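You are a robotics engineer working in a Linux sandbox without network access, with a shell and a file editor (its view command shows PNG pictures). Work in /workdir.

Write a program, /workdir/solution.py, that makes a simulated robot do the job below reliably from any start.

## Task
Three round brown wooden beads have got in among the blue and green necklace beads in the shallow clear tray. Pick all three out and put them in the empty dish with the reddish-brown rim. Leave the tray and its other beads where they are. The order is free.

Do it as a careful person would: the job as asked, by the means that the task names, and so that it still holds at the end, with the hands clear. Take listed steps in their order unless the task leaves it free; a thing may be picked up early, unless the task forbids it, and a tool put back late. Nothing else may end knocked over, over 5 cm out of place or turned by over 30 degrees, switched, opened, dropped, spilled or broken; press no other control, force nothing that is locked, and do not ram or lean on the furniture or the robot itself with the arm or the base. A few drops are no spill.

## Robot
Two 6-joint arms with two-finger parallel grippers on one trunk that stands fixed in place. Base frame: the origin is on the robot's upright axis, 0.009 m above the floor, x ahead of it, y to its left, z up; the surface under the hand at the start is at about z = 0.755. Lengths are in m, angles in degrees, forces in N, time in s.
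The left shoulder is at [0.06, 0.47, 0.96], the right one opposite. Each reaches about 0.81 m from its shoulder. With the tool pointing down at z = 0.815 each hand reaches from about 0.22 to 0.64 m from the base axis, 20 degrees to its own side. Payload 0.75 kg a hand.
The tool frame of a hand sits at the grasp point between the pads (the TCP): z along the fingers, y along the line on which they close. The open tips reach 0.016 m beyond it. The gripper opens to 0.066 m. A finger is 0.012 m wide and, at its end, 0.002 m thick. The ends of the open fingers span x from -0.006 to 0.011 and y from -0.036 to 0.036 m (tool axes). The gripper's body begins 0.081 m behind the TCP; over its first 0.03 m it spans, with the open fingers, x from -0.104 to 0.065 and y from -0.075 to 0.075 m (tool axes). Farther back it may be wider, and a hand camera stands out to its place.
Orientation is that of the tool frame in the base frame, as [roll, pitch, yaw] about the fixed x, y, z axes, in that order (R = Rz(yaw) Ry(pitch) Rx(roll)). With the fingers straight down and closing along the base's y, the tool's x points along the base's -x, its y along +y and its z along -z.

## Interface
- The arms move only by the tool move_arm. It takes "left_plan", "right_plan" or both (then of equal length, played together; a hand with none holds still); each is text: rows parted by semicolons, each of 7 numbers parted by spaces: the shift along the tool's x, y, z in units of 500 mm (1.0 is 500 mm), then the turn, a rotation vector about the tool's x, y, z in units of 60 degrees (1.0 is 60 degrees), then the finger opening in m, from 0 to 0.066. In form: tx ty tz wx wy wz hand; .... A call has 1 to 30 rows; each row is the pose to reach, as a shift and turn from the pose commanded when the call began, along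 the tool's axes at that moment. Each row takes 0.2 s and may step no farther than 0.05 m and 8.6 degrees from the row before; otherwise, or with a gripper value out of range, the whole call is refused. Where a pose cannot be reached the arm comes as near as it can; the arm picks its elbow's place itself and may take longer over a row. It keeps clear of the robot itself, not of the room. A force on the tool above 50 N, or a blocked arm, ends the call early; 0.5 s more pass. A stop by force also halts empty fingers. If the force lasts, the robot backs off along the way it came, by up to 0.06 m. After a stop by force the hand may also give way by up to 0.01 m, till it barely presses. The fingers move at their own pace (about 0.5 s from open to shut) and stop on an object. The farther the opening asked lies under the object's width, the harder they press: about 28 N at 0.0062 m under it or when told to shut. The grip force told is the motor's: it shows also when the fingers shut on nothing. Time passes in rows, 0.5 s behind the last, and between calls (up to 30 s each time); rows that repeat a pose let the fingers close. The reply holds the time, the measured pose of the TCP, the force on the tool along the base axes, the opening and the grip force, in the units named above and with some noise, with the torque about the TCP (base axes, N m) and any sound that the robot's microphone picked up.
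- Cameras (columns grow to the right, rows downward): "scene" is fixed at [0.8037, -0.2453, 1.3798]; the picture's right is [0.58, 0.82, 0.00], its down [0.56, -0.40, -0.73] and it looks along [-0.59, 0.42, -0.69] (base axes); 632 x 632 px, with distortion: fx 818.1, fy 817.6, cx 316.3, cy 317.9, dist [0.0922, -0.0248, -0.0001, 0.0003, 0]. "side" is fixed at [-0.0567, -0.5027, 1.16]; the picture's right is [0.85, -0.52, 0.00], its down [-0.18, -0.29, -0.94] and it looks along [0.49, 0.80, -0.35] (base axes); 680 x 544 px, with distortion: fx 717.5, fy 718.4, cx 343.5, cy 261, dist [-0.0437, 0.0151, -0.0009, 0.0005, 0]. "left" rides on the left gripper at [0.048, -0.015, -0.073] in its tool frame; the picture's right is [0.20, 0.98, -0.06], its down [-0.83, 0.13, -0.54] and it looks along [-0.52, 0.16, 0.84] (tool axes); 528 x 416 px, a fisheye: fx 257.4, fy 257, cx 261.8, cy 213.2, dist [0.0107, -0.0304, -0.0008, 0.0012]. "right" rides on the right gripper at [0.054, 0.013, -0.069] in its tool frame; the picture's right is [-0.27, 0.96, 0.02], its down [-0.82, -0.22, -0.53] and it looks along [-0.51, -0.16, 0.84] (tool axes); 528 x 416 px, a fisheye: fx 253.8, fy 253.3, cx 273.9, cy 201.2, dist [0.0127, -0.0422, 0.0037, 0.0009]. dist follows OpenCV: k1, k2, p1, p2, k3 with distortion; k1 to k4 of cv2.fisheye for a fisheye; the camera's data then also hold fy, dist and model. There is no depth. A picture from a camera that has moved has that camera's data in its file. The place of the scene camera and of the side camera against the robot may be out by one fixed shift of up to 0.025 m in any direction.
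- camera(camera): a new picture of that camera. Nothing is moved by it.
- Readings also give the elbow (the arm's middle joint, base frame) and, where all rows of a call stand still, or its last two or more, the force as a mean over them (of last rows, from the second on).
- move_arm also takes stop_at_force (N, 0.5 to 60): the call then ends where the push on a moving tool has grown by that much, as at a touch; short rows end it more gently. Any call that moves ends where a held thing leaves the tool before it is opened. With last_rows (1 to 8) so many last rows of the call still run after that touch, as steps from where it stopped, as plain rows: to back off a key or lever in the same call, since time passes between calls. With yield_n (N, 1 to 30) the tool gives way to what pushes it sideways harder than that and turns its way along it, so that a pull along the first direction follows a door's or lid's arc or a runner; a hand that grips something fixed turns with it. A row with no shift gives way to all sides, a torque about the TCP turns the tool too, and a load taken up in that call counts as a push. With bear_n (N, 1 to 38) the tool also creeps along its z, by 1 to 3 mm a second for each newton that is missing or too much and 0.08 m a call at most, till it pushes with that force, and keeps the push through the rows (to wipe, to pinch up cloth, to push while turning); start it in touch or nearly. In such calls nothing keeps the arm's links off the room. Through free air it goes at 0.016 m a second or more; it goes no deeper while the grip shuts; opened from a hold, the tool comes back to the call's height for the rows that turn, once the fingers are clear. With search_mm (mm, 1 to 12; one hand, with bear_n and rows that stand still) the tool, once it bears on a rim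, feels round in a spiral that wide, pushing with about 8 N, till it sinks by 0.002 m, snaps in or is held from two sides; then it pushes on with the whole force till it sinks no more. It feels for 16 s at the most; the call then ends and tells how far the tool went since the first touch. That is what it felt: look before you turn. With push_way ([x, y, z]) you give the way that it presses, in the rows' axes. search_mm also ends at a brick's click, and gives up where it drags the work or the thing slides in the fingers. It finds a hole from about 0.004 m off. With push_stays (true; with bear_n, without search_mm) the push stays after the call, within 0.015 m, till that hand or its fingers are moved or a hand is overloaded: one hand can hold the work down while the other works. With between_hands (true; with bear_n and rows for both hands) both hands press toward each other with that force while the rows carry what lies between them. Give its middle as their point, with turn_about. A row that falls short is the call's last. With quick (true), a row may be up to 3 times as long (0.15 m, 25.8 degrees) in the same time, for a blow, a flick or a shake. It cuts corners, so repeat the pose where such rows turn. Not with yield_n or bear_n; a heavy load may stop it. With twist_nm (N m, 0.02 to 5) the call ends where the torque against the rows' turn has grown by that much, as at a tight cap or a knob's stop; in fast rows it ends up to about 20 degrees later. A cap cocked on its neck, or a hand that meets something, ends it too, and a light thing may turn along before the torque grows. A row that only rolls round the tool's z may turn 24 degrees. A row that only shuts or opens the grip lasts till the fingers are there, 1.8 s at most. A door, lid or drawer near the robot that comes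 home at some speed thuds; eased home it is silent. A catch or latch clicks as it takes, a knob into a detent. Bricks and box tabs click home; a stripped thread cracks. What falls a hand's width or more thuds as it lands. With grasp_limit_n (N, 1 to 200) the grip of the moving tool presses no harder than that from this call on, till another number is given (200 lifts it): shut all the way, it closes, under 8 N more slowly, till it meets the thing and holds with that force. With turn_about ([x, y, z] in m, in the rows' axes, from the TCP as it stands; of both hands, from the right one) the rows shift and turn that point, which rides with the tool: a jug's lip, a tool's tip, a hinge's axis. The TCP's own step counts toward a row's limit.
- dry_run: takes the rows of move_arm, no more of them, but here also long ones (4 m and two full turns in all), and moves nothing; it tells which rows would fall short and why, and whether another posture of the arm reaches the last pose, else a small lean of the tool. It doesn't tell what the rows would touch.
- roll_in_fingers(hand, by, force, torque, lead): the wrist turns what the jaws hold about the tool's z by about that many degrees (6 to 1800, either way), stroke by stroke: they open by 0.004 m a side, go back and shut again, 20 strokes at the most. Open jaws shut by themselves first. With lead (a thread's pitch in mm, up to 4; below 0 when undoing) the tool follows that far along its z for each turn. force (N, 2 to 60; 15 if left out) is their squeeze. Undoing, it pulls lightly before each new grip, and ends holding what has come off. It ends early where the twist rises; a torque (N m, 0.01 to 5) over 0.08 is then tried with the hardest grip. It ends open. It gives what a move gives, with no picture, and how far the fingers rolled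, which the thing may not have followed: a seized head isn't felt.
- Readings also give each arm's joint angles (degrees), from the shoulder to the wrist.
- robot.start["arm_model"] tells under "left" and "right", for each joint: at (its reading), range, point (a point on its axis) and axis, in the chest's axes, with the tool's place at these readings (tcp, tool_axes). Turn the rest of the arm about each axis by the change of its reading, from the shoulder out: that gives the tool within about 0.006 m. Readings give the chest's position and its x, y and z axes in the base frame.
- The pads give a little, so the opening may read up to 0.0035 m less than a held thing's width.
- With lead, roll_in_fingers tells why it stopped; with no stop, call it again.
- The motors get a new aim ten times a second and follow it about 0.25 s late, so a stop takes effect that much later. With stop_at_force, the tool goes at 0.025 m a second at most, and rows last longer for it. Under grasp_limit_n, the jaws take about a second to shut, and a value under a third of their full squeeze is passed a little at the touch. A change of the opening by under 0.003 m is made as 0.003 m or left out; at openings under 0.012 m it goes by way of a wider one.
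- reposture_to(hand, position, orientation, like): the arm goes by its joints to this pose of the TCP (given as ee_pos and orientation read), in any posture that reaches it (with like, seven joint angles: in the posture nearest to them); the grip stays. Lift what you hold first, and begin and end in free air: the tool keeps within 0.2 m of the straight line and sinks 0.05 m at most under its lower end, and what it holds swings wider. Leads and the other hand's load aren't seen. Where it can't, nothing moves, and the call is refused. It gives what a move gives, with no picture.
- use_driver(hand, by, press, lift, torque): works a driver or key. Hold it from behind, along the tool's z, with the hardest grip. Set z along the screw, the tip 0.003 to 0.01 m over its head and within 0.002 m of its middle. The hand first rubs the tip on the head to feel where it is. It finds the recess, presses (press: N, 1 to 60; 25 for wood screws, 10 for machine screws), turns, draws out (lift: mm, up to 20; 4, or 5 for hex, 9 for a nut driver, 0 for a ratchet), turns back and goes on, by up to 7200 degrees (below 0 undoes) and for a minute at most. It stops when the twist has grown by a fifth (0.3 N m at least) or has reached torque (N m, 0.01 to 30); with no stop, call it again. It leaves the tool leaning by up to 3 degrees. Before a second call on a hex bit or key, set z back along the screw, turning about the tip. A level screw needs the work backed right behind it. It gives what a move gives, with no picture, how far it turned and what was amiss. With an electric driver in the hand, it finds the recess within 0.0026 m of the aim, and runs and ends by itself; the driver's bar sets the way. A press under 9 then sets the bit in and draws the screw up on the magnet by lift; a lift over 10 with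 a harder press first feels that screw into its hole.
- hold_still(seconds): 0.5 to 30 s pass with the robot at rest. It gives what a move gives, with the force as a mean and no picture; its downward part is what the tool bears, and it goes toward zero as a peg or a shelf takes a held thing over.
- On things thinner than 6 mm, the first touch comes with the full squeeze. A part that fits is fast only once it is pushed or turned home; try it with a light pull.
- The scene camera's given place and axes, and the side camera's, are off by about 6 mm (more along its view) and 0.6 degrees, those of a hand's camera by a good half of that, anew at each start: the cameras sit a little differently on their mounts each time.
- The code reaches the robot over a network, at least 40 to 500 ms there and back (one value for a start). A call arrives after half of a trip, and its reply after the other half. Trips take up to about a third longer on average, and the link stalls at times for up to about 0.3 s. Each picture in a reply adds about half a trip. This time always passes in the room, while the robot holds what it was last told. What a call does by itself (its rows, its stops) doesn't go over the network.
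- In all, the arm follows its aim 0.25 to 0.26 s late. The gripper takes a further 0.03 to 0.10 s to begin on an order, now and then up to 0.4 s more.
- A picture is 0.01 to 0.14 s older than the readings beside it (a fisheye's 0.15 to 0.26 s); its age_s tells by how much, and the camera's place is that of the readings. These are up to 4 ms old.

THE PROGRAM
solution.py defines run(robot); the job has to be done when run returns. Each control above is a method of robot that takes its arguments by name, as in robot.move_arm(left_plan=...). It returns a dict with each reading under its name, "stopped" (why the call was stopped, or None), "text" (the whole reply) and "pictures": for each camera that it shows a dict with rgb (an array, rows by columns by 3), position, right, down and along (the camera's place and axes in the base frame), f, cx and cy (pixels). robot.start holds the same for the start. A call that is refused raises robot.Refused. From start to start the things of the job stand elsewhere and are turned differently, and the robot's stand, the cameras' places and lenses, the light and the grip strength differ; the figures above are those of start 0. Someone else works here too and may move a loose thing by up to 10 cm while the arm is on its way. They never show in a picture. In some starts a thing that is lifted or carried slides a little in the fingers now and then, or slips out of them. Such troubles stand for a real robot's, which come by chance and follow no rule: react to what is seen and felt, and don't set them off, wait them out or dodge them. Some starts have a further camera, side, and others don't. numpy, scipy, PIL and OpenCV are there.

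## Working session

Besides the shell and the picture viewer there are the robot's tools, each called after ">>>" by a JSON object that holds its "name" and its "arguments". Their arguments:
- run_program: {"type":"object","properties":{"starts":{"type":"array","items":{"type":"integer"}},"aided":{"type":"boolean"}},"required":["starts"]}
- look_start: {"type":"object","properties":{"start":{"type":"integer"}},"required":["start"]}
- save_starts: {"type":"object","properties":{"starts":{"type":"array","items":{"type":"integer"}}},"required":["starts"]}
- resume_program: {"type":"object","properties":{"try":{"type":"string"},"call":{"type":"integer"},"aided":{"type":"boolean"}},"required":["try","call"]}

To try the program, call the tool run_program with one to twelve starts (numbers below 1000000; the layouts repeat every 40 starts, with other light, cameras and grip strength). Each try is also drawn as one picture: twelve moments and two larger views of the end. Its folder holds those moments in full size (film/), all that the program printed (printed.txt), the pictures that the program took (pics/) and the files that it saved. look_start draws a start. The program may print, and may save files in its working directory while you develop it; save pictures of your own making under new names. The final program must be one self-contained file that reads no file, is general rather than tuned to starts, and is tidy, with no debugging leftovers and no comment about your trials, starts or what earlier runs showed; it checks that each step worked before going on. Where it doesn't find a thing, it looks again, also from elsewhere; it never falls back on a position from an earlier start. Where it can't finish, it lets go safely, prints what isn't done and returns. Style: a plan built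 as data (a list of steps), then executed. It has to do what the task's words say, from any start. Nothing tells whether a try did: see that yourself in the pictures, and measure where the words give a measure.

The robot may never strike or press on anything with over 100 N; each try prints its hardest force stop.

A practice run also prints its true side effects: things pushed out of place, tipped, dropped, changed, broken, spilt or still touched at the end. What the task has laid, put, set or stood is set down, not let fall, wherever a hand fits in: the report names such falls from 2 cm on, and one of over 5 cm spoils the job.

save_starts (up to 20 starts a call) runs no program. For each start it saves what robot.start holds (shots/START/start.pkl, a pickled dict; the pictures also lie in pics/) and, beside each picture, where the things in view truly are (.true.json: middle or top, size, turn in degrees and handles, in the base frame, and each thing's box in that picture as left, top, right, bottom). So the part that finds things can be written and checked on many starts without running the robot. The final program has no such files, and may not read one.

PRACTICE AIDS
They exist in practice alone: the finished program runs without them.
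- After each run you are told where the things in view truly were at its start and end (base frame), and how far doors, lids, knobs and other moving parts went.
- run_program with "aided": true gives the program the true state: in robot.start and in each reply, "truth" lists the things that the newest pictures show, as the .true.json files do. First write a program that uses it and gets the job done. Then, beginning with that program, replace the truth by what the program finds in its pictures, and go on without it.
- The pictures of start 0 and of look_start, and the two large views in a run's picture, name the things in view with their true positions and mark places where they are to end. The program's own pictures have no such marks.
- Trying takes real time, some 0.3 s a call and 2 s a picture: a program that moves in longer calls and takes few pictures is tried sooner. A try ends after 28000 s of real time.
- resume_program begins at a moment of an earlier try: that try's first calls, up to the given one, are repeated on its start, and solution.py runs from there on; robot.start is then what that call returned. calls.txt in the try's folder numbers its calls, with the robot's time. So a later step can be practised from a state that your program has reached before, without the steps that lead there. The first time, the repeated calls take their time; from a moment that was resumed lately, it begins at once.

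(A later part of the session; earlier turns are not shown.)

```bash
cd /workdir/dev; cat src/1_head.py src/2_vision.py
```

```text
"""Pick the three wooden beads out of the clear tray and set them down in the brown-rimmed dish.

All cameras together give rough places. The working arm then calibrates itself on its own
fingertips and on the beads, plans each grasp around the tray's walls and the other beads, and
closes in under its hand camera. Lengths are in metres, angles in radians.
"""
from collections import Counter, deque, namedtuple
from copy import copy
from functools import partial
from itertools import chain, combinations, cycle, product

import cv2
import numpy as np
from scipy import ndimage
from scipy.optimize import least_squares, linear_sum_assignment, lsq_linear
from scipy.spatial.transform import Rotation

DEG = np.pi / 180
UP = np.array([0.0, 0.0, 1.0])

# Rough sizes of the things; the pictures and touch refine them.
BEAD_COUNT = 3
BEAD_WIDTH = 0.0177
TRAY_LENGTHS, TRAY_WIDTHS = (5.0, 6.0), (3.7, 4.5)  # in bead widths
TRAY_RIM = 0.0047  # above a wooden bead's middle
DISH_RIM = 0.015  # likewise
DISH_DEPTH = 0.021
DISH_RADII = (0.044, 0.064)
BENCH_HEIGHTS = np.arange(0.5, 1.05, 0.004)

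# The robot. Tool frame: z along the fingers, y along their closing line.
OPEN = 0.066
EMPTY_GAP = 0.0125  # fingers that shut farther hold no wooden bead
TIP_Z = 0.016
TIP_X = (-0.00154, 0.00825)
TIP_THICKNESS = 0.00186
EDGE_SLOPE, FACE_SLOPE, BACK_SLOPE, BACK_EDGE_SLOPE = 0.3465, 0.0926, 0.4254, 0.2046
PINCH = np.array([np.mean(TIP_X), 0.0, 0.012])  # where the middle of a held bead belongs
HAND_SPHERES = np.array([[0, 0.055, -0.095, 0.03], [0, -0.055, -0.095, 0.03],
                         [-0.085, 0, -0.125, 0.035], [0, 0, -0.14, 0.04], [0, 0, -0.2, 0.045]])
STAND_FRONT, STAND_TOP = 0.18, 0.835
TOOL_DOWN = np.diag([-1.0, 1.0, -1.0])
JOINTS = [0, 1, 3, 4, 5, 6]  # the readings that move
RANGE_MARGIN = 1.7 * DEG  # friction stops a joint this far short of its range's end
LEAST_FOLD = 8 * DEG  # half the elbow's bend
MOST_ROLL = 125 * DEG
PLAY = np.array([0.12, 0, 0.42, 0.2, 0.25, 0.2]) * DEG  # how far friction keeps each joint behind its aim
PLAY_PER_REACH = np.array([0, 2.3, 0, 0, 0, 0]) * DEG
REVERSAL_COSTS = np.array([1, 25, 8, 1, 3, 0])
ARM_LEEWAY = np.array([1.5, 1.5, 1.5, 3, 2.5, 3, 0.25, 0.25, 0.25]) * DEG  # likely size of an arm's errors
PLACE_LEEWAY = 0.005  # and how far they are likely to displace the tool

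# The way of working.
GRIP_FORCE = 15
CARRY_HEIGHT = 0.043
RELEASE = 0.008  # how much wider than a bead the fingers open in the dish
RING_SEEN, TRAY_SEEN = 0.2, 0.33  # least scores
MOST_MISSES = 16
LOOKOUT_HEIGHT = 0.28
LOOKOUTS = [(0.24, 0), (0.36, 40), (0.3, -25), (0.42, 15)]  # distance from the shoulder, degrees inward
# Viewpoints: distance of the fingers, side lean and roll in degrees.
CALIBRATION_VIEWS = [(0.12, 0, 0), (0.08, 0, -60), (0.08, -18, -20), (0.065, 0, 0), (0.08, 18, 20), (0.08, 0, 60)]
SURVEY_VIEWS = [(0.075, 0, -50), (0.075, 0, 0), (0.075, 0, 50)]
# Grasps: the attitude, the bead's offsets across and along the fingers, and the margin beside it.
GRASP_RANGES = [*np.radians([(-28, 56), (-30, 30), (-120, 120)]), (-0.003, 0.003), (-0.0015, 0.0009), (0.0016, 0.004)]
RUN_UP = 0.05
# Stages of closing in from there: distance to go, and the miss allowed along the tool's axes.
APPROACH = [(0.03, (0.003, 0.003, 0.006)), (0.015, (0.0012, 0.001, 0.003)),
            (0.007, (0.0015, 0.0015, 0.003)), (0.0, (0.0018, 0.0018, 0.0012))]
LENIENCES = np.linspace(1, 1.8, 7)  # the allowed miss grows with each move at a stage
MOST_SHORTFALL = 0.011  # if these moves fall short by more in all, something is in the way
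MOST_PUSH = 0.004  # a bead that shifts farther in a stage is being pushed, so it is not followed any more

Pose = namedtuple("Pose", "place axes")


class Miss(Exception):
    """A step did not work out."""


# ---------------------------------------------------------------- geometry

def unit(vectors):
    vectors = np.asarray(vectors, float)
    return vectors / np.linalg.norm(vectors, axis=-1, keepdims=True)


def length(vectors):
    return np.linalg.norm(vectors, axis=-1)


def apart(a, b):
    """Distance as seen from above."""
    return length(np.asarray(a)[..., :2] - np.asarray(b)[..., :2])


def at_height(place, height):
    return np.r_[place[:2], height]


def cross_axes(way):
    """Two unit vectors at right angles to a direction and to each other."""
    first = unit(np.cross(way, np.eye(3)[np.argmin(np.abs(way))]))
    return np.array([first, np.cross(unit(way), first)])


def turn(vectors):
    return Rotation.from_rotvec(vectors).as_matrix()


def turn_vector(matrix):
    return Rotation.from_matrix(matrix).as_rotvec()


def orthonormal(matrix):
    u, _, v = np.linalg.svd(matrix)
    return u @ v


def risk(room):
    """Cost of passing something at this distance."""
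    return np.logaddexp(0, (0.0005 - room) / 0.0008)


def crossing(starts, throughs):
    """The point nearest to some lines, and its greatest distance from them."""
    starts = np.asarray(starts)
    across = np.array([np.eye(3) - np.outer(way, way) for way in unit(throughs - starts)])
    point = np.linalg.lstsq(across.sum(0), np.einsum("nij,nj->i", across, starts), rcond=None)[0]
    return point, length(np.einsum("nij,nj->ni", across, point - starts)).max()


def circle(count):
    angles = np.arange(count) * 2 * np.pi / count
    return np.c_[np.cos(angles), np.sin(angles)]


def best_circle(points, low, high, tolerance):
    """Middle, radius and inliers of the circle that most of the points lie on, or None."""
    if len(points) < 8:
        return None
    trios = points[np.random.default_rng(0).integers(len(points), size=(120, 3))]
    lhs = 2 * (trios[:, 1:] - trios[:, :1])
    rhs = (trios[:, 1:] ** 2 - trios[:, :1] ** 2).sum(2)
    sound = np.abs(np.linalg.det(lhs)) > 1e-3 * high ** 2
    middles = np.linalg.solve(lhs[sound], rhs[sound, :, None])[..., 0]
    radii = length(trios[sound, 0] - middles)
    sound = (radii > low) & (radii < high)
    if not sound.any():
        return None
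    misses = length(points - middles[sound, None]) - radii[sound, None]
    miss = misses[np.argmin(np.minimum(misses ** 2, tolerance ** 2).sum(1))]
    for _ in range(3):
        on = np.abs(miss) < tolerance
        if on.sum() < 8:
            return None
        fit = np.linalg.lstsq(np.c_[2 * points[on], np.ones(on.sum())],
                              (points[on] ** 2).sum(1), rcond=None)[0]
        middle, radius = fit[:2], length(points[on] - fit[:2]).mean()
        miss = length(points - middle) - radius
    return (middle, radius, on) if low < radius < high else None


# ---------------------------------------------------------------- pictures

class View:
    """A picture with its camera. Colours are given relative to the bench top."""

    def __init__(self, picture):
        self.place = np.array(picture["position"], float)
        self.axes = orthonormal(np.array([picture[k] for k in ("right", "down", "along")], float).T)
        self.f = float(picture["f"])
        self.focal = np.array([self.f, picture.get("fy", self.f)])
        self.centre = np.array([picture["cx"], picture["cy"]], float)
        self.dist = np.array(picture.get("dist", np.zeros(5)), float)
        self.fisheye = picture.get("model") == "fisheye"
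        rgb = np.asarray(picture["rgb"], np.float32)
        some = rgb[::4, ::4].reshape(-1, 3)
        light = some.mean(1)
        bench = some[(light > 0.5 * np.percentile(light, 95)) & (some.max(1) < 252)]
        self.rgb = rgb / (np.median(bench if len(bench) > 50 else some, axis=0) + 1)

    def at(self, pose):
        """The same picture with the camera at another pose."""
        view = copy(self)
        view.place, view.axes = pose
        return view

    def _bent(self, angle):
        return angle * np.polyval([*self.dist[3::-1], 1], angle * angle)

    def ray(self, pixel):
        """Direction in which a pixel looks."""
        xy = (np.asarray(pixel, float) - self.centre) / self.focal
        if self.fisheye:
            r = max(length(xy), 1e-9)
            angles = np.linspace(0, 1.3, 700)
            angle = np.interp(r, np.maximum.accumulate(self._bent(angles)), angles)
            return self.axes @ np.r_[xy * np.sin(angle) / r, np.cos(angle)]
        xy = cv2.undistortPoints(xy.reshape(1, 1, 2), np.eye(3), self.dist).ravel()
        return self.axes @ unit(np.r_[xy, 1])

    def pixels(self, rays):
        """Pixels that look in the given directions."""
        x, y, z = np.moveaxis(np.asarray(rays, float) @ self.axes, -1, 0)
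        if self.fisheye:
            r = np.maximum(np.hypot(x, y), 1e-12)
            angle = np.arctan2(r, z)
            gain = np.where(angle < 1.3, self._bent(angle), 10 * angle) / r
            u, v = x * gain, y * gain
        else:
            z = np.maximum(z, 1e-6)
            x, y = np.clip(x / z, -1, 1), np.clip(y / z, -1, 1)
            k1, k2, p1, p2, k3 = self.dist
            r2 = x * x + y * y
            gain = 1 + r2 * (k1 + r2 * (k2 + r2 * k3))
            u = x * gain + 2 * p1 * x * y + p2 * (r2 + 2 * x * x)
            v = y * gain + 2 * p2 * x * y + p1 * (r2 + 2 * y * y)
        return np.stack([u, v], -1) * self.focal + self.centre

    def on_level(self, ray, height):
        return self.place + ray * (height - self.place[2]) / min(ray[2], -1e-3)

    def map_pixels(self, middle, span, cell):
        """Pixels of a level square grid around a point; rows go along y, columns along x."""
        steps = np.arange(-round(span / cell), round(span / cell) + 1) * cell
        x, y = np.meshgrid(steps, steps)
        return self.pixels(middle + np.stack([x, y, 0 * x], -1) - self.place)


def take_view(robot, camera):
    return View(robot.camera(camera=camera)["pictures"][camera])


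def sample(image, pixels):
    pixels = np.asarray(pixels, np.float32)
    grid = pixels.reshape(-1, pixels.shape[-2], 2)
    values = cv2.remap(image, grid[..., 0], grid[..., 1], cv2.INTER_LINEAR)
    return values.reshape(pixels.shape[:-1] + image.shape[2:])


def log_colours(view):
    return np.moveaxis(np.log(cv2.GaussianBlur(view.rgb, (0, 0), 0.7) + 0.05), -1, 0)


# A round brown patch: direction, half angle, share of its outline seen, and whether it stands free.
Disc = namedtuple("Disc", "ray angle support free")


def fit_disc(view, brown, ray, radius):
    """Refine a disc on its outline; gives direction, radius in pixels and support, or None."""
    spokes = circle(48)
    for spread in (0.6, 0.25):
        across = cross_axes(ray) / view.f
        low, high = radius * (1 - 0.6 * spread) - 0.5, radius * (1 + spread) + 1
        steps = np.arange(low - 2.5, high + 2.5, 0.25)
        pixels = view.pixels(ray + (spokes[:, None] * steps[:, None]) @ across)
        colour, tint = sample(view.rgb, pixels), sample(brown, pixels)
        slope = length(ndimage.gaussian_filter1d(colour, 2, axis=1, order=1))[:, 8:-8]
        inner, outer = tint[:, :-16], tint[:, 16:]
        edge = slope >= ndimage.maximum_filter1d(slope, 5, axis=1)
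        edge &= (inner > 0.25) & (colour[:, 16:].mean(2) > 0.3)
        edge[:, [0, -1]] = False
        strength = edge * slope * np.clip(inner - outer - 0.08, 0, 0.3)
        outline = (spokes * steps[8:-8][strength.argmax(1), None])[strength.max(1) > 5e-4]
        found = best_circle(outline, low, high, 0.35 + 0.025 * radius)
        if found is None:
            return None
        middle, radius, on = found
        ray = unit(ray + middle @ across)
    face = ray + (spokes[:, None] * radius * np.array([[0.25], [0.5], [0.7]])) @ across
    if (sample(brown, view.pixels(face)) > 0.27).mean() < 0.45:
        return None
    return ray, radius, on.sum() / len(spokes)


def find_discs(view, support):
    """All round brown patches of a bead's possible size in the picture."""
    smallest, largest = 3.5, 34.0
    r, g, b = log_colours(view)
    brown = np.minimum(r - b, 3.5 * np.minimum(r - g, g - b))
    mask = brown > 0.3
    holes = ndimage.label(~mask)[0]
    mask |= (np.bincount(holes.ravel()) < 90)[holes]
    depth = cv2.distanceTransform(mask.astype(np.uint8), cv2.DIST_L2, 5)
    peaks = (depth >= ndimage.maximum_filter(depth, 5)) & (depth > 0.55 * smallest) & (depth < largest)
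    rows, columns = np.nonzero(peaks)
    discs, tried = [], []
    for i in np.argsort(-depth[rows, columns])[:600]:
        pixel, size = np.array([columns[i], rows[i]], float), float(depth[rows[i], columns[i]])
        if any(np.hypot(*(pixel - other)) < reach for other, reach in tried):
            continue
        tried.append((pixel, size))
        found = fit_disc(view, brown, view.ray(pixel), max(size, smallest))
        if found is None:
            continue
        ray, radius, share = found
        if share < support or not smallest <= radius <= largest:
            continue
        if all(length(ray - disc.ray) > 0.6 * disc.angle for disc in discs):
            cores = ndimage.label(depth > min(0.5 * radius, 0.9 * size))[0]
            free = (cores == cores[rows[i], columns[i]]).sum() < 4.5 * radius ** 2
            discs.append(Disc(ray, np.arctan(radius / view.f), share, free))
            tried.append((view.pixels(ray), 0.9 * radius))
    return discs


def disc_on_level(view, disc, height):
    """Place and width of a disc if its middle lies at the given height."""
    place = view.on_level(disc.ray, height)
    return place, 2 * np.sin(disc.angle) * length(place - view.place)


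def beads_in(view, height, width, support):
    """Place and disc of each brown patch that has a wooden bead's size at that height."""
    found = [(*disc_on_level(view, disc, height), disc) for disc in find_discs(view, support)]
    return [(place, disc) for place, size, disc in found if 0.8 < size / width < 1.22]


def trace_bead(view, place, width):
    """A bead's place, corrected across the line of sight by its dark outline, or None.
    Unlike the search by colour, this also works in the hand's shadow."""
    cell, half, spokes = 0.00025, 70, circle(48)
    across = cross_axes(place - view.place) * cell
    grid = np.mgrid[-half:half + 1, -half:half + 1].T
    patch = np.log(sample(view.rgb, view.pixels(place - view.place + grid @ across)) + 0.1)
    slopes = np.dstack(np.gradient(cv2.GaussianBlur(patch[..., 1:].mean(2), (0, 0), 1.5))[::-1])

    def rises(middles, radii):
        """How much lighter it gets straight outward, for each middle, radius and spoke."""
        slope = sample(slopes, half + middles[..., None, None, :] + radii[:, None, None] * spokes)
        return (slope * spokes).sum(-1) - np.abs((slope * spokes[:, ::-1] * [1, -1]).sum(-1))

    middles, radii = np.mgrid[-20:21, -20:21].reshape(2, -1).T, width / 2 / cell + np.arange(-3, 4)
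    scores = np.sqrt(np.maximum(rises(middles, radii), 0.01)).sum(-1)
    i, j = np.unravel_index(scores.argmax(), scores.shape)
    bulges = np.arange(-4, 4.1, 0.25)
    rise = rises(middles[i], radii[j] + bulges)
    bulge = bulges[rise.argmax(0)]
    clear = (rise.max(0) > 0.03) & (np.abs(bulge) < bulges[-1])
    red, _, blue = np.median(sample(patch, half + middles[i] + 0.45 * radii[j] * spokes), axis=0)
    if clear.mean() < 0.5 or red - blue < 0.04:
        return None
    x, y = spokes.T
    terms, weights = np.c_[x, y, x * x, y * y, x * y], clear * np.minimum(rise.max(0) / 0.08, 1)
    fit = least_squares(lambda p: np.r_[weights * (terms @ p - bulge), 0.5 * p[2:]], np.zeros(5), loss="soft_l1").x
    return place + (middles[i] + fit[:2]) @ across


def in_workspace(places):
    places = np.asarray(places)
    return (places[..., 0] > 0.15) & (places[..., 0] < 1.0) & (np.abs(places[..., 1]) < 0.9)


Group = namedtuple("Group", "middle score")


def find_bead_groups(views, heights, ignored):
    """Groups of beads at any of the heights, scored by how well the cameras agree on them.
    For each view, ignored lists the rings within which nothing counts."""
    seen = [(i, view, disc) for i, (view, rings) in enumerate(zip(views, ignored))
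            for disc in find_discs(view, 0.5) if disc.free
            if all(apart(view.on_level(disc.ray, ring.middle[2]), ring.middle) > ring.radius for ring in rings)]
    if not seen:
        return []
    camera = np.array([i for i, _, _ in seen])
    support = np.array([disc.support for _, _, disc in seen])
    groups = []
    for height in heights:
        places, widths = map(np.array, zip(*[disc_on_level(v, d, height) for _, v, d in seen]))
        weights = support * in_workspace(places) * np.exp(-0.5 * (np.log(widths / BEAD_WIDTH) / 0.15) ** 2)
        for seed in places[weights > 0.3]:
            near = (apart(places, seed) < 0.09) & (weights > 0.2)
            parts = [near & (camera == i) for i in np.unique(camera[near])]
            middles = np.array([places[part].mean(0) for part in parts])
            votes = np.array([np.sort(weights[part])[-BEAD_COUNT:].sum() for part in parts])
            middle = votes @ middles / votes.sum()
            groups.append(Group(middle, votes @ np.exp(-0.5 * (apart(middles, middle) / 0.03) ** 2)))
    return groups


# The dish's rim: middle, radius and the share of it that was seen.
Ring = namedtuple("Ring", "middle radius score")


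def find_ring(view, middle, span, cell, radii=DISH_RADII):
    """Best reddish ring with a pale inside, in the level plane through middle."""
    r, g, b = log_colours(view)
    red = np.clip((r - g - 0.06) / 0.12, 0, 1) * (r > np.log(0.38)) * (r - b > 0.8 * (r - g))
    flat = sample(red.astype(np.float32), view.map_pixels(middle, span + radii[1], cell))
    flat = cv2.morphologyEx(flat, cv2.MORPH_TOPHAT, np.ones((int(0.014 / cell) | 1,) * 2, np.uint8))
    half = int(radii[1] / cell) + 4
    distance = np.hypot(*np.mgrid[-half:half + 1, -half:half + 1]) * cell

    def band(radius):
        weights = np.exp(-0.5 * ((distance - radius) / (0.0003 + 0.5 * cell)) ** 2)
        return (weights / weights.sum()).astype(np.float32)

    best = Ring(middle, radii[0], 0.0)
    for radius in np.arange(radii[0], radii[1], 0.6 * cell):
        scores = cv2.filter2D(flat, -1, band(radius) - band(radius - 0.004 - cell),
                              borderType=cv2.BORDER_CONSTANT)
        _, score, _, at = cv2.minMaxLoc(scores)
        if score > best.score:
            best = Ring(middle + np.r_[(np.array(at) - len(flat) // 2) * cell, 0], radius, score)
    return best


def bare_bench(view):
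    """Mask of the pixels well away from the black fingers and the wooden beads."""
    r, g, b = log_colours(view)
    hidden = ((g < np.log(0.45)) | (r - b > 0.3)).astype(np.uint8)
    hidden = cv2.morphologyEx(hidden, cv2.MORPH_OPEN, np.ones((9, 9), np.uint8))
    return 1 - cv2.dilate(hidden, np.ones((7, 7), np.uint8)).astype(np.float32)


def blend(views, feature, middle, span, cell):
    """Mean over the views of a feature image, mapped onto a level grid."""
    total, count = 0, 0.3
    for view in views:
        pixels = view.map_pixels(middle, span, cell)
        seen = sample(bare_bench(view), pixels)
        total, count = total + seen * sample(feature(view), pixels), count + seen
    return total / count


def thin_lines(view):
    """Strength of the fine dark or bright lines by which a clear rim shows."""
    grey = np.log(cv2.GaussianBlur(view.rgb.mean(2), (0, 0), 0.6) + 0.05)
    smooth = cv2.medianBlur(cv2.medianBlur(grey, 5), 5)
    return np.clip((smooth - grey) / 0.07, 0, 1) + 0.4 * np.clip((grey - smooth) / 0.05, 0, 1)


def blueness(view):
    r, g, b = log_colours(view)
    tint = np.clip(((g + b) / 2 - r) * 300 + 128, 0, 255).astype(np.uint8)
    return np.clip((tint.astype(np.float32) - cv2.medianBlur(tint, 61)) / 40, -0.2, 1)


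Tray = namedtuple("Tray", "corners score")


def find_tray(views, middle, bead_width):
    """Best rectangle of thin lines around middle, in the level plane through it."""
    cell = 0.0008
    lines = cv2.GaussianBlur(blend(views, thin_lines, middle, 0.105, cell), (0, 0), 0.8)
    lines -= cv2.GaussianBlur(lines, (0, 0), 5)
    mid = len(lines) // 2
    lengths, widths = (np.arange(int(low * bead_width / cell), int(high * bead_width / cell) + 1)
                       for low, high in (TRAY_LENGTHS, TRAY_WIDTHS))

    def side_pairs(image, extent, distances):
        along = np.sqrt(np.maximum(cv2.blur(image, (int(extent), 1)), 0))
        return np.stack([np.roll(along, d // 2, 0) + np.roll(along, d // 2 - d, 0) for d in distances])

    def best_at(degrees):
        matrix = cv2.getRotationMatrix2D((mid, mid), float(degrees), 1)
        image = cv2.warpAffine(lines, matrix, lines.shape)
        long_sides = side_pairs(image, lengths[0], widths)
        short_sides = side_pairs(image.T.copy(), widths[0], lengths).transpose(0, 2, 1)
        top, left = mid - widths[0] // 2, mid - lengths[0] // 2
        scores = (long_sides.max(0) + short_sides.max(0))[top:-top, left:-left]
        row, column = np.add(np.unravel_index(scores.argmax(), scores.shape), (top, left))
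        size = np.array([lengths[short_sides[:, row, column].argmax()],
                         widths[long_sides[:, row, column].argmax()]])
        corners = [column, row] - size // 2 + size * np.array([[0, 0], [1, 0], [1, 1], [0, 1]])
        corners = middle + np.c_[(corners - mid) @ matrix[:, :2] * cell, np.zeros(4)]
        return Tray(corners, scores.max() / 4)

    rough = max(np.arange(0, 180, 2.0), key=lambda degrees: best_at(degrees).score)
    return max((best_at(rough + step) for step in np.arange(-1.5, 2, 0.5)), key=lambda tray: tray.score)


def find_small_beads(views, middle):
    """The blue and green beads on the floor through middle, as rows of x, y, z and radius."""
    cell = 0.0005
    tint = blend(views, blueness, middle + 0.0035 * UP, 0.07, cell)
    depth = cv2.distanceTransform((cv2.GaussianBlur(tint, (0, 0), 1.2) > 0.33).astype(np.uint8),
                                  cv2.DIST_L2, 5) * cell
    spheres = []
    while depth.max() > 0.0015 and len(spheres) < 40:
        _, radius, _, at = cv2.minMaxLoc(depth)
        radius = float(np.clip(radius, 0.0028, 0.005))
        spheres.append([*(middle[:2] + (np.array(at) - len(depth) // 2) * cell), middle[2] + radius, radius])
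        cv2.circle(depth, at, round(1.4 * radius / cell), 0, -1)
    return np.reshape(spheres, (-1, 4))


def rose_with_hand(before, after, middle):
    """Whether the small beads around middle kept their place in the picture rather than on the bench."""
    def pattern(view):
        return np.maximum(blend([view], blueness, middle, 0.05, 0.001) - 0.2, 0)

    def likeness(a, b):
        return cv2.matchTemplate(a, b[5:-5, 5:-5], cv2.TM_CCORR).max() / (np.linalg.norm(a) * np.linalg.norm(b) + 5)

    stayed, rose = (likeness(pattern(before), pattern(view))
                    for view in (after, after.at(Pose(before.place, before.axes))))
    print("rose %.2f" % (rose - stayed))  # DEV
    return rose > stayed + 0.2


def finger_outline(gap, side):
    """Points and tangents of a fingertip's outline as the hand camera sees it, in the tool frame."""
    back = np.linspace(0.002, 0.028, 10)
    edges = [((TIP_X[1], TIP_THICKNESS), (BACK_EDGE_SLOPE, BACK_SLOPE, -1), back, 1),
             ((TIP_X[0], 0), (1, 0, 0), np.linspace(0.0012, np.ptp(TIP_X) - 0.0012, 6), 1),
             ((TIP_X[0], 0), (-EDGE_SLOPE, FACE_SLOPE, -1), back, -1)]
    points = [[x, y + gap / 2, TIP_Z] + np.outer(steps, way) for (x, y), way, steps, _ in edges]
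    tangents = [np.tile(way, (len(steps), 1)) * sense * side for _, way, steps, sense in edges]
    return np.concatenate(points) * [1, side, 1], np.concatenate(tangents) * [1, side, 1]


def fit_fingers(view, gap):
    """Shift and turn of a hand camera (given in the tool frame) that fit its fingertips, or None."""
    def project(points, change):
        return view.pixels((points - view.place - change[:3]) @ turn(change[3:]))

    def misses(change):
        return np.concatenate([((project(points, change) - found) * normals).sum(1)
                               for points, found, normals in edges])

    grey = view.rgb.mean(2)
    capped = np.minimum(grey, 0.7)
    shifts = np.mgrid[-42:43:1.5, -42:43:1.5].reshape(2, -1).T[:, None]
    steps = np.arange(-5, 5.1, 0.1)
    change, leeway = np.zeros(6), np.array([0.003] * 3 + [0.3 * DEG] * 3)
    for round_ in range(3):
        edges = []
        for side in (-1, 1):
            points, tangents = finger_outline(gap, side)
            pixels = project(points, change)
            normals = unit(project(points + 1e-4 * tangents, change) - pixels)[:, ::-1] * [1, -1]
            if round_ == 0:
                contrast = (sample(capped, pixels + shifts + 2 * normals)
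                            - sample(capped, pixels + shifts - 2 * normals))
                pixels = pixels + shifts[contrast.mean(1).argmax()]
            profiles = sample(grey, pixels[:, None] + normals[:, None] * steps[:, None])
            rise = ndimage.gaussian_filter1d(profiles, 7, axis=1, order=1)
            clear = profiles[:, -1] - profiles[:, 0] > 0.3
            if clear.sum() < 15:
                return None
            found = pixels + normals * steps[rise.argmax(1), None]
            edges.append((points[clear], found[clear], normals[clear]))
        change = least_squares(lambda c: np.r_[misses(c) / 0.3, c / leeway], change,
                               loss="soft_l1", f_scale=2, x_scale=leeway).x
    return change if np.percentile(np.abs(misses(change)), 80) < 0.7 else None
```

```bash
cd /workdir/dev; cat src/5_job.py
```

```text
# ---------------------------------------------------------------- the steps

class Job:
    """What is known so far."""

    def __init__(self, robot):
        self.robot = robot
        self.arms = [Arm(robot, hand) for hand in ("left", "right")]
        self.arm = None  # the working one
        self.out_of_reach = Counter()  # how often, for each arm
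        self.calibrated = False
        self.level_shift = 0.0  # from the heights that the other cameras give to the working arm's
        self.lookouts = chain([None], cycle(LOOKOUTS))
        self.searched = deque(maxlen=2)  # rings within which the hand camera lately found no bead
        self.group = None  # middle of the beads to be fetched next
        self.beads = np.zeros((0, 3))
        self.width = BEAD_WIDTH
        self.tray = self.dish = self.walls = self.small_beads = self.grasp = self.spot = None
        self.tried = []  # grasps
        self.extra_depth = 0.0  # how much farther off than they look the beads have proved to be
        self.in_dish = []

    def holding(self):
        return self.arm is not None and self.arm.holding()

    def loose(self, place):
        return apart(place, self.dish.middle) > self.dish.radius - self.width / 4

    def heights(self):
        return [self.group[2]] if self.calibrated else BENCH_HEIGHTS


def go_to_lookout(job, arm, lookout):
    """Take an arm high over its own side of the bench."""
    distance, inward = lookout
    height = arm.tool.place[2]
    if job.group is not None:
        height = max(job.group[2] - min(job.level_shift, 0) + LOOKOUT_HEIGHT, STAND_TOP + 0.08)
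    if arm.pinch().place[2] < height - 0.08:
        reach, bearing, _ = arm.polar(arm.pinch().place)
        arm.go(arm.facing(arm.point(min(reach, 0.5), bearing, height)))
    arm.go(arm.facing(arm.point(distance, -inward * DEG * np.sign(arm.shoulder[1]), height)))


def look_around(job):
    """Views from all cameras, each time with the hands at another lookout."""
    lookout = next(job.lookouts)
    if lookout is None:
        return [View(picture) for picture in job.robot.start["pictures"].values()]
    for arm in sorted(job.arms, key=lambda arm: arm is not job.arm):
        go_to_lookout(job, arm, lookout)
    views = [take_view(job.robot, name) for name in job.robot.start["pictures"]
             if job.arm is None or name != job.arm.hand]
    views = [view.at(Pose(view.place + job.level_shift * UP, view.axes)) for view in views]
    return views if job.arm is None else views + [job.arm.look()]


def locate(job):
    """Rough places of the loose beads and of the dish."""
    views = look_around(job)

    def take_best(ignored):
        groups = find_bead_groups(views, job.heights(), ignored)
        if groups:
            job.group = max(groups, key=lambda group: group.score).middle

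    if not job.calibrated:
        take_best([job.searched] * len(views))
    if job.group is None:
        raise Miss("no wooden beads in sight")
    rings = [find_ring(view, np.array([0.5, 0, job.group[2] + DISH_RIM]), 0.75, 0.002) for view in views]
    best = max(rings, key=lambda ring: ring.score + sum(
        other.score for other in rings if apart(ring.middle, other.middle) < 0.07))
    print("rings", [(r.middle, round(r.score, 2)) for r in rings])  # DEV
    if best.score < RING_SEEN:
        raise Miss("the dish is not in sight")
    job.dish = best
    take_best([[ring if apart(ring.middle, best.middle) < 0.07 else best, *job.searched] for ring in rings])
    print("group", job.group, "dish", best)  # DEV


def choose_arm(job):
    """Work with the arm that has to reach least far, and park the other."""
    def stretch(arm):
        distance = max(apart(job.group, arm.shoulder) + 0.03, apart(job.dish.middle, arm.shoulder) - 0.01)
        return distance + 0.05 * job.out_of_reach[arm] - 0.04 * (arm is job.arm)

    best = min(job.arms, key=stretch)
    print("arm", best.hand, [round(stretch(a), 3) for a in job.arms])  # DEV
    if best is not job.arm and not job.holding():
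        job.arm, job.calibrated = best, False
    for arm in job.arms:
        if arm is not job.arm:
            go_to_lookout(job, arm, LOOKOUTS[0])


def move_group(job, group):
    """Take over a better place of the beads; all other heights go with theirs."""
    rise = group[2] - job.group[2]
    job.group = group
    if not job.calibrated:
        job.level_shift += rise
        job.dish = job.dish._replace(middle=job.dish.middle + rise * UP)


def find_group_nearby(job, standoff):
    """Point the hand camera at the loose beads, following them if they are not where they were."""
    for _ in range(3):
        job.arm.go(job.arm.facing(job.group, standoff))
        view = job.arm.look()
        groups = find_bead_groups([view], job.heights(), [[job.dish]])
        if not groups:
            break
        expected = job.group
        move_group(job, max(groups, key=lambda group: group.score - 8 * apart(group.middle, expected)).middle)
        print("nearby", job.group)  # DEV
        if apart(job.group, expected) < 0.4 * standoff:
            return view
    job.searched.append(Ring(job.group, 0.05, 0))
    raise Miss("the hand camera does not see the beads")


def measure_beads(job, viewpoints, leeway):
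    """Fix the loose beads' places from several viewpoints; gives the views."""
    arm, shots, sightings, places = job.arm, [], [], np.zeros((0, 3))
    for standoff, side, roll in viewpoints:
        pose = arm.facing(job.group, standoff, side * DEG, roll * DEG)
        if pose is None:
            continue
        arm.go(pose)
        view = arm.look()
        shots.append((view, arm.joints))
        found = [(place, disc) for place, disc in beads_in(view, job.group[2], job.width, 0.55)
                 if apart(place, job.group) < 0.1 and job.loose(place)]
        if not found:
            continue
        seen, discs = np.array([place for place, _ in found]), [disc for _, disc in found]
        numbers, shift = np.full(len(seen), -1), 0
        if len(places):
            rows, columns, shift = pair_up(seen, places)
            numbers[rows] = columns
        new = numbers < 0
        numbers[new] = len(places) + np.arange(new.sum())
        places = np.r_[places, seen[new] + shift]
        sightings.append(Sighting(arm.joints, numbers, np.array([disc.ray for disc in discs]) @ view.axes,
                                  np.array([disc.angle for disc in discs])))
    print("sightings", [list(map(int, s.numbers)) for s in sightings])  # DEV
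    if len(sightings) < 0.65 * len(viewpoints):
        raise Miss("the beads show in too few pictures")
    places, width, errors, scatter = fit_beads(arm, sightings, places, job.width, leeway)
    print("fit", places, "w %.2f" % (width * 1e3), errors[:6] / DEG, errors[6:] / DEG, "scatter %.2f" % (scatter * 1e3))  # DEV
    places = places[np.bincount(np.concatenate([s.numbers for s in sightings])) > len(sightings) / 2]
    if scatter > 0.0018 or not 0 < len(places) <= BEAD_COUNT:
        raise Miss("the pictures of the beads do not agree")
    job.beads, job.width, arm.errors = places, width, errors
    move_group(job, places.mean(0))
    return [view.at(arm.camera(joints, errors)) for view, joints in shots]


def calibrate(job):
    """Find how the camera sits on the hand, and how far the joints' readings are out."""
    arm = job.arm
    arm.opening = OPEN
    views = [find_group_nearby(job, standoff) for standoff in (0.2, 0.13)]
    fits = [fit_fingers(view.at(arm.told_mount), arm.gap) for view in views]
    fits = [fit for fit in fits if fit is not None]
    print("finger fits", np.array(fits) * 1e3)  # DEV
    if not fits:
        raise Miss("the fingertips do not show clearly")
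    change = np.mean(fits, axis=0)
    arm.mount = Pose(arm.told_mount.place + change[:3], turn(change[3:]) @ arm.told_mount.axes)
    measure_beads(job, CALIBRATION_VIEWS, ARM_LEEWAY)
    job.calibrated = True


def sight_dish(job):
    """Update the dish from a new picture; gives the view and how far the dish was off."""
    view = job.arm.look()
    ring = find_ring(view, job.dish.middle, 0.14, 0.0015)
    print("ring", ring)  # DEV
    if ring.score < RING_SEEN:
        raise Miss("the hand camera does not see the dish")
    ring = find_ring(view, ring.middle, 0.01, 0.0005, (ring.radius - 0.0015, ring.radius + 0.0015))
    job.dish, off = ring, apart(ring.middle, job.dish.middle)
    return view, off


def beads_in_dish(job, view):
    height = job.dish.middle[2] - DISH_DEPTH + job.width / 2
    return [place for place, _ in beads_in(view, height, job.width, 0.5) if not job.loose(place)]


def inspect_dish(job):
    """Fix the dish's rim from two sides and count the beads in it."""
    arm = job.arm
    for _ in range(3):
        views, rings = [], []
        for roll in sorted((-45 * DEG, 45 * DEG), key=lambda roll: abs(roll - arm.attitude(arm.pinch())[2])):
            arm.go(arm.facing(job.dish.middle, 0.09, roll=roll))
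            views.append(sight_dish(job)[0])
            rings.append(job.dish)
        middle, scatter = crossing([view.place for view in views], [ring.middle for ring in rings])
        print("dish", middle, "scatter %.2f" % (scatter * 1e3))  # DEV
        if scatter < 0.002 and abs(middle[2] - job.group[2] - DISH_RIM) < 0.025:
            scale = length(middle - views[-1].place) / length(job.dish.middle - views[-1].place)
            job.dish = job.dish._replace(middle=middle, radius=job.dish.radius * scale)
            job.in_dish = max((beads_in_dish(job, view) for view in views), key=len)
            print("in dish", job.dish, job.in_dish)  # DEV
            return
    raise Miss("the pictures of the dish do not agree")


def survey(job):
    """Measure the loose beads and what stands around them."""
    job.arm.opening = OPEN
    find_group_nearby(job, 0.11)
    views = measure_beads(job, SURVEY_VIEWS, 0)
    tray = find_tray(views, job.group + TRAY_RIM * UP, job.width)
    if tray.score > TRAY_SEEN or job.tray is None:
        job.tray = tray
    job.walls = wall_balls(np.r_[tray_rim(job.tray), dish_rim(job.dish)])
    job.small_beads = find_small_beads(views, job.group - job.width / 2 * UP)
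    print("tray score %.2f" % tray.score, "small", len(job.small_beads))  # DEV
    job.views = views  # DEV


def choose_grasp(job):
    """Take the bead that is easiest to get at."""
    grasps = [best_grasp(job.arm, bead, job.width, job.walls, job.small_beads,
                         balls(np.delete(job.beads, i, 0), job.width / 2), job.tried)
              for i, bead in enumerate(job.beads)]
    job.grasp = min(filter(None, grasps), key=lambda grasp: grasp.cost, default=None)
    if job.grasp is None or free_spot(job.arm, job.dish, job.in_dish, job.width) is None:
        job.out_of_reach[job.arm] += 1
        raise Miss("the beads or the dish are out of reach")
    job.tried.append(job.grasp)
    dev_grasp(job, grasps)  # DEV


def sight_bead(job, bead):
    place = trace_bead(job.arm.look(), bead, job.width)
    if place is None:
        raise Miss("the bead is no longer where it was")
    print("    sight", np.round((place - bead) * 1e3, 1), end=" ")  # DEV
    return place


def trim_depth(job, sense):
    """The camera tells distance least well: reach deeper after an empty grip, less deep after a touch."""
    job.extra_depth = np.clip(job.extra_depth + 0.0015 * sense, -0.0045, 0.0045)


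def close_in(job):
    """Bring the open fingers around the bead, lining up anew at each stage."""
    arm, (_, bead, axes, offset, opening) = job.arm, job.grasp
    arm.opening = opening
    arm.go(Pose(bead - axes @ (offset + RUN_UP * UP), axes))
    bead = sight_bead(job, bead + job.extra_depth * axes[:, 2])
    for standoff, tolerance in APPROACH:
        shortfall, resting = 0.0, bead
        for lenience in LENIENCES:
            arm.nudge(Pose(bead - axes @ (offset + standoff * UP), axes), tolerance)
            bead = sight_bead(job, bead)
            miss = (bead - arm.pinch().place) @ axes - offset - standoff * UP
            print("standoff", standoff, "miss", np.round(miss * 1e3, 1), "att", np.round(turn_vector(arm.pinch().axes.T @ axes) / DEG, 1), np.sign(arm.slack).astype(int))  # DEV
            if length(bead - resting) > MOST_PUSH:
                lenience = LENIENCES[-1]
            if (np.abs(miss) / lenience < tolerance).all():
                break
            shortfall += miss[2]
            if shortfall > MOST_SHORTFALL or lenience == LENIENCES[-1]:
                if standoff == 0 and miss[2] > 0:
                    trim_depth(job, -1)
                raise Miss("the fingers do not settle on the bead")


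def grip(job):
    try:
        job.arm.set_fingers(0)
    finally:
        if not job.holding():
            trim_depth(job, 1)
    print("gap %.1f" % (job.arm.gap * 1e3))  # DEV
    if job.arm.gap > job.width + 0.0025:
        job.arm.set_fingers(job.grasp.opening)
        raise Miss("the fingers did not close on the bead alone")


def lift(job):
    """Lift the bead a little and make sure that the tray stays down, then lift it clear."""
    arm = job.arm
    before, gripped = arm.look(), arm.pinch()
    arm.shift(0.02 * UP, pace=0.006)
    if rose_with_hand(before, arm.look(), job.grasp.bead - job.width / 4 * UP):
        arm.go(gripped, pace=0.004)
        arm.set_fingers(job.grasp.opening)
        raise Miss("the tray came up with the bead")
    arm.go(arm.facing(job.grasp.bead + CARRY_HEIGHT * UP, roll=arm.attitude(gripped)[2]), pace=0.008)


def carry(job):
    """Take the bead, low over the bench, to above a free spot in the dish."""
    arm = job.arm
    for _ in range(4):
        job.spot = free_spot(arm, job.dish, job.in_dish, job.width)
        if job.spot is None:
            raise Miss("the dish is out of reach")
        print("spot", (job.spot.place - job.dish.middle) * 1e3, arm.attitude(job.spot) / DEG)  # DEV
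        arm.glide(Pose(at_height(job.spot.place, job.dish.middle[2] - DISH_RIM + CARRY_HEIGHT), job.spot.axes))
        view, off = sight_dish(job)
        if off < 0.004:
            return
        job.in_dish = beads_in_dish(job, view)
    raise Miss("the dish does not stay in place")


def at_rim(job):
    """Whether the fingers have come down to the dish's rim, as they do if the hand has to lean far."""
    place, axes = job.arm.pinch()
    return finger_room(place[None], axes[None], (0, job.width), wall_balls(dish_rim(job.dish)))[0] < 0


def lower(job):
    """Go down in small steps until the dish's floor stops the bead, then ease off. Friction also stalls
    the arm now and then, so the higher above the expected floor, the longer a stall has to last."""
    arm = job.arm
    level = job.dish.middle[2] - DISH_DEPTH + job.width / 2
    arm.go(Pose(at_height(job.spot.place, level + 0.011), job.spot.axes), pace=0.007)
    stalls, easy_aim, height = 0, arm.aim, arm.pinch().place[2] - level
    while stalls < np.clip(1 + height / 0.0035, 2, 6) and height > -0.014:
        if height < 0.013 and at_rim(job):
            break
        arm.nudge(Pose(arm.pinch().place - 0.0025 * UP, arm.pinch().axes), 0.001)
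        before, height = height, min(height, arm.pinch().place[2] - level)
        stalls, easy_aim = (stalls + 1, easy_aim) if before - height < 0.0011 else (0, arm.aim)
        print("  lower %.1f" % ((arm.pinch().place[2] - level) * 1e3))  # DEV
    arm.follow([easy_aim])
    if abs(height) > 0.014:
        raise Miss("the dish's floor is not where it should be")


def let_go(job):
    job.arm.set_fingers(job.width + RELEASE)
    back_off(job)


def back_off(job):
    """Raise the fingers out of the tray or the dish, draw them back, and open them fully if they are empty."""
    arm = job.arm
    clear = CARRY_HEIGHT if job.holding() else CARRY_HEIGHT + 0.015
    for way, height in ((UP, 0.03), (-arm.pinch().axes[:, 2], clear)):
        rise = job.group[2] + height - arm.pinch().place[2]
        if rise > 0.005:
            arm.shift(way * rise / way[2], pace=0.008)
    if not job.holding():
        arm.opening = OPEN


def recover(job):
    """Get clear after a miss. A bead that has slipped out is looked for under the hand next."""
    arm = job.arm
    if arm is None:
        return
    if arm.opening == 0 and not arm.holding():
        arm.opening = job.width
        if job.loose(arm.pinch().place):
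            job.group = at_height(arm.pinch().place, job.group[2])
    back_off(job)


def confirm(job, count):
    inspect_dish(job)
    if len(job.in_dish) < count:
        raise Miss(f"the dish shows {len(job.in_dish)} wooden beads instead of {count}")


def withdraw(job):
    """Leave the hand open and clear; a bead still held goes back to where it lay."""
    if job.holding():
        for height in (CARRY_HEIGHT, 0.01, 0):
            job.arm.glide(Pose(job.grasp.bead + height * UP, job.grasp.axes))
        let_go(job)
    if job.arm is not None:
        back_off(job)
        go_to_lookout(job, job.arm, LOOKOUTS[0])


# ---------------------------------------------------------------- the plan

# A step is skipped unless it is needed. After its misses, the plan goes back to each of its retries in turn.
Step = namedtuple("Step", "name action needed retries")


def build_plan():
    def unfinished(job):
        return len(job.in_dish) < BEAD_COUNT

    def is_low(job):
        return job.holding() and job.arm.pinch().place[2] < job.grasp.bead[2] + 0.015

    def bead_steps(count):
        def to_place(job):
            return len(job.in_dish) < count

        def to_fetch(job):
            return to_place(job) and not job.holding()

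        return [Step("survey", survey, to_fetch, ["survey", "locate"]),
                Step("choose a grasp", choose_grasp, to_fetch, ["locate"]),
                Step("close in", close_in, to_fetch, ["survey"]),
                Step("grip", grip, to_fetch, ["survey"]),
                Step("lift", lift, is_low, ["survey"]),
                Step("carry", carry, to_place, ["inspect the dish"]),
                Step("lower", lower, to_place, ["inspect the dish"]),
                Step("let go", let_go, to_place, ["inspect the dish"]),
                Step("confirm", partial(confirm, count=count), to_place, ["inspect the dish"])]

    plan = [Step("locate", locate, unfinished, ["locate"]),
            Step("choose the arm", choose_arm, unfinished, ["locate"]),
            Step("calibrate", calibrate, lambda job: not job.calibrated, ["calibrate", "locate"]),
            Step("inspect the dish", inspect_dish, unfinished, ["locate"])]
    for count in range(1, BEAD_COUNT + 1):
        plan += bead_steps(count)
    return plan


def attempt(name, action, job):
    """Whether an action works out. A refused call and a fit without a solution count as misses."""
    print("==", name, DEV["calls"])  # DEV
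    try:
        action(job)
    except (Miss, job.robot.Refused, ValueError) as miss:
        print(f"{name}: {miss}")
        dev_miss(name, miss)  # DEV
        return False
    return True


def execute(plan, job):
    index, misses = 0, Counter()
    while index < len(plan) and sum(misses.values()) < MOST_MISSES:
        step = plan[index]
        if not step.needed(job) or attempt(step.name, step.action, job):
            index += 1
            continue
        retry = step.retries[misses[index] % len(step.retries)]
        misses[index] += 1
        attempt("recover", recover, job)
        index = max(i for i in range(index + 1) if plan[i].name == retry)


def run(robot):
    job = Job(robot)
    execute(build_plan(), job)
    if not any(attempt("withdraw", withdraw, job) for _ in range(3)):
        print("Not done: the hand could not be taken clear.")
    if len(job.in_dish) < BEAD_COUNT:
        print(f"Not done: {BEAD_COUNT - len(job.in_dish)} of the wooden beads are not in the dish.")
    else:
        print("Done: all three wooden beads lie in the dish.")
```

View /workdir/runs/038_start742407/film.png

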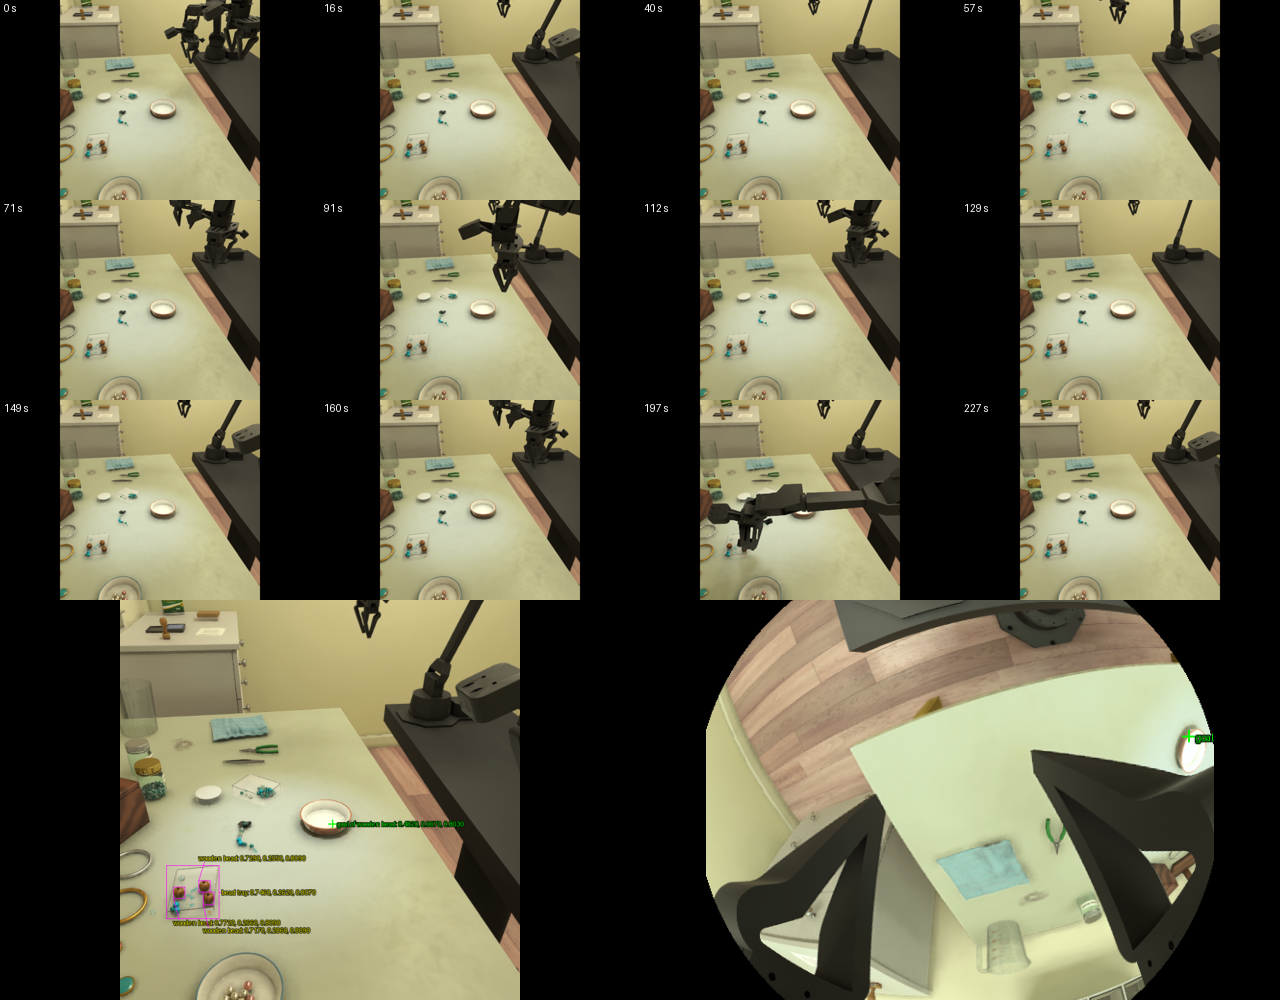

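```bash
cd /workdir/runs/038_start742407/pics; python -c "
import cv2,numpy as np
ims=[cv2.imread('000_%s.png'%n) for n in ('scene','side','left','right')]
H=632
top=np.hstack([np.pad(i,((0,H-i.shape[0]),(0,0),(0,0))) for i in ims[:2]])
bot=np.hstack(ims[2:]); W=max(top.shape[1],bot.shape[1])
p=lambda a:np.pad(a,((0,0),(0,W-a.shape[1]),(0,0)))
cv2.imwrite('/workdir/dev/m_742407.png',np.vstack([p(top),p(bot)]))
print([i.shape for i in ims])
"
```

```text
[(632, 632, 3), (544, 680, 3), (416, 528, 3), (416, 528, 3)]
```

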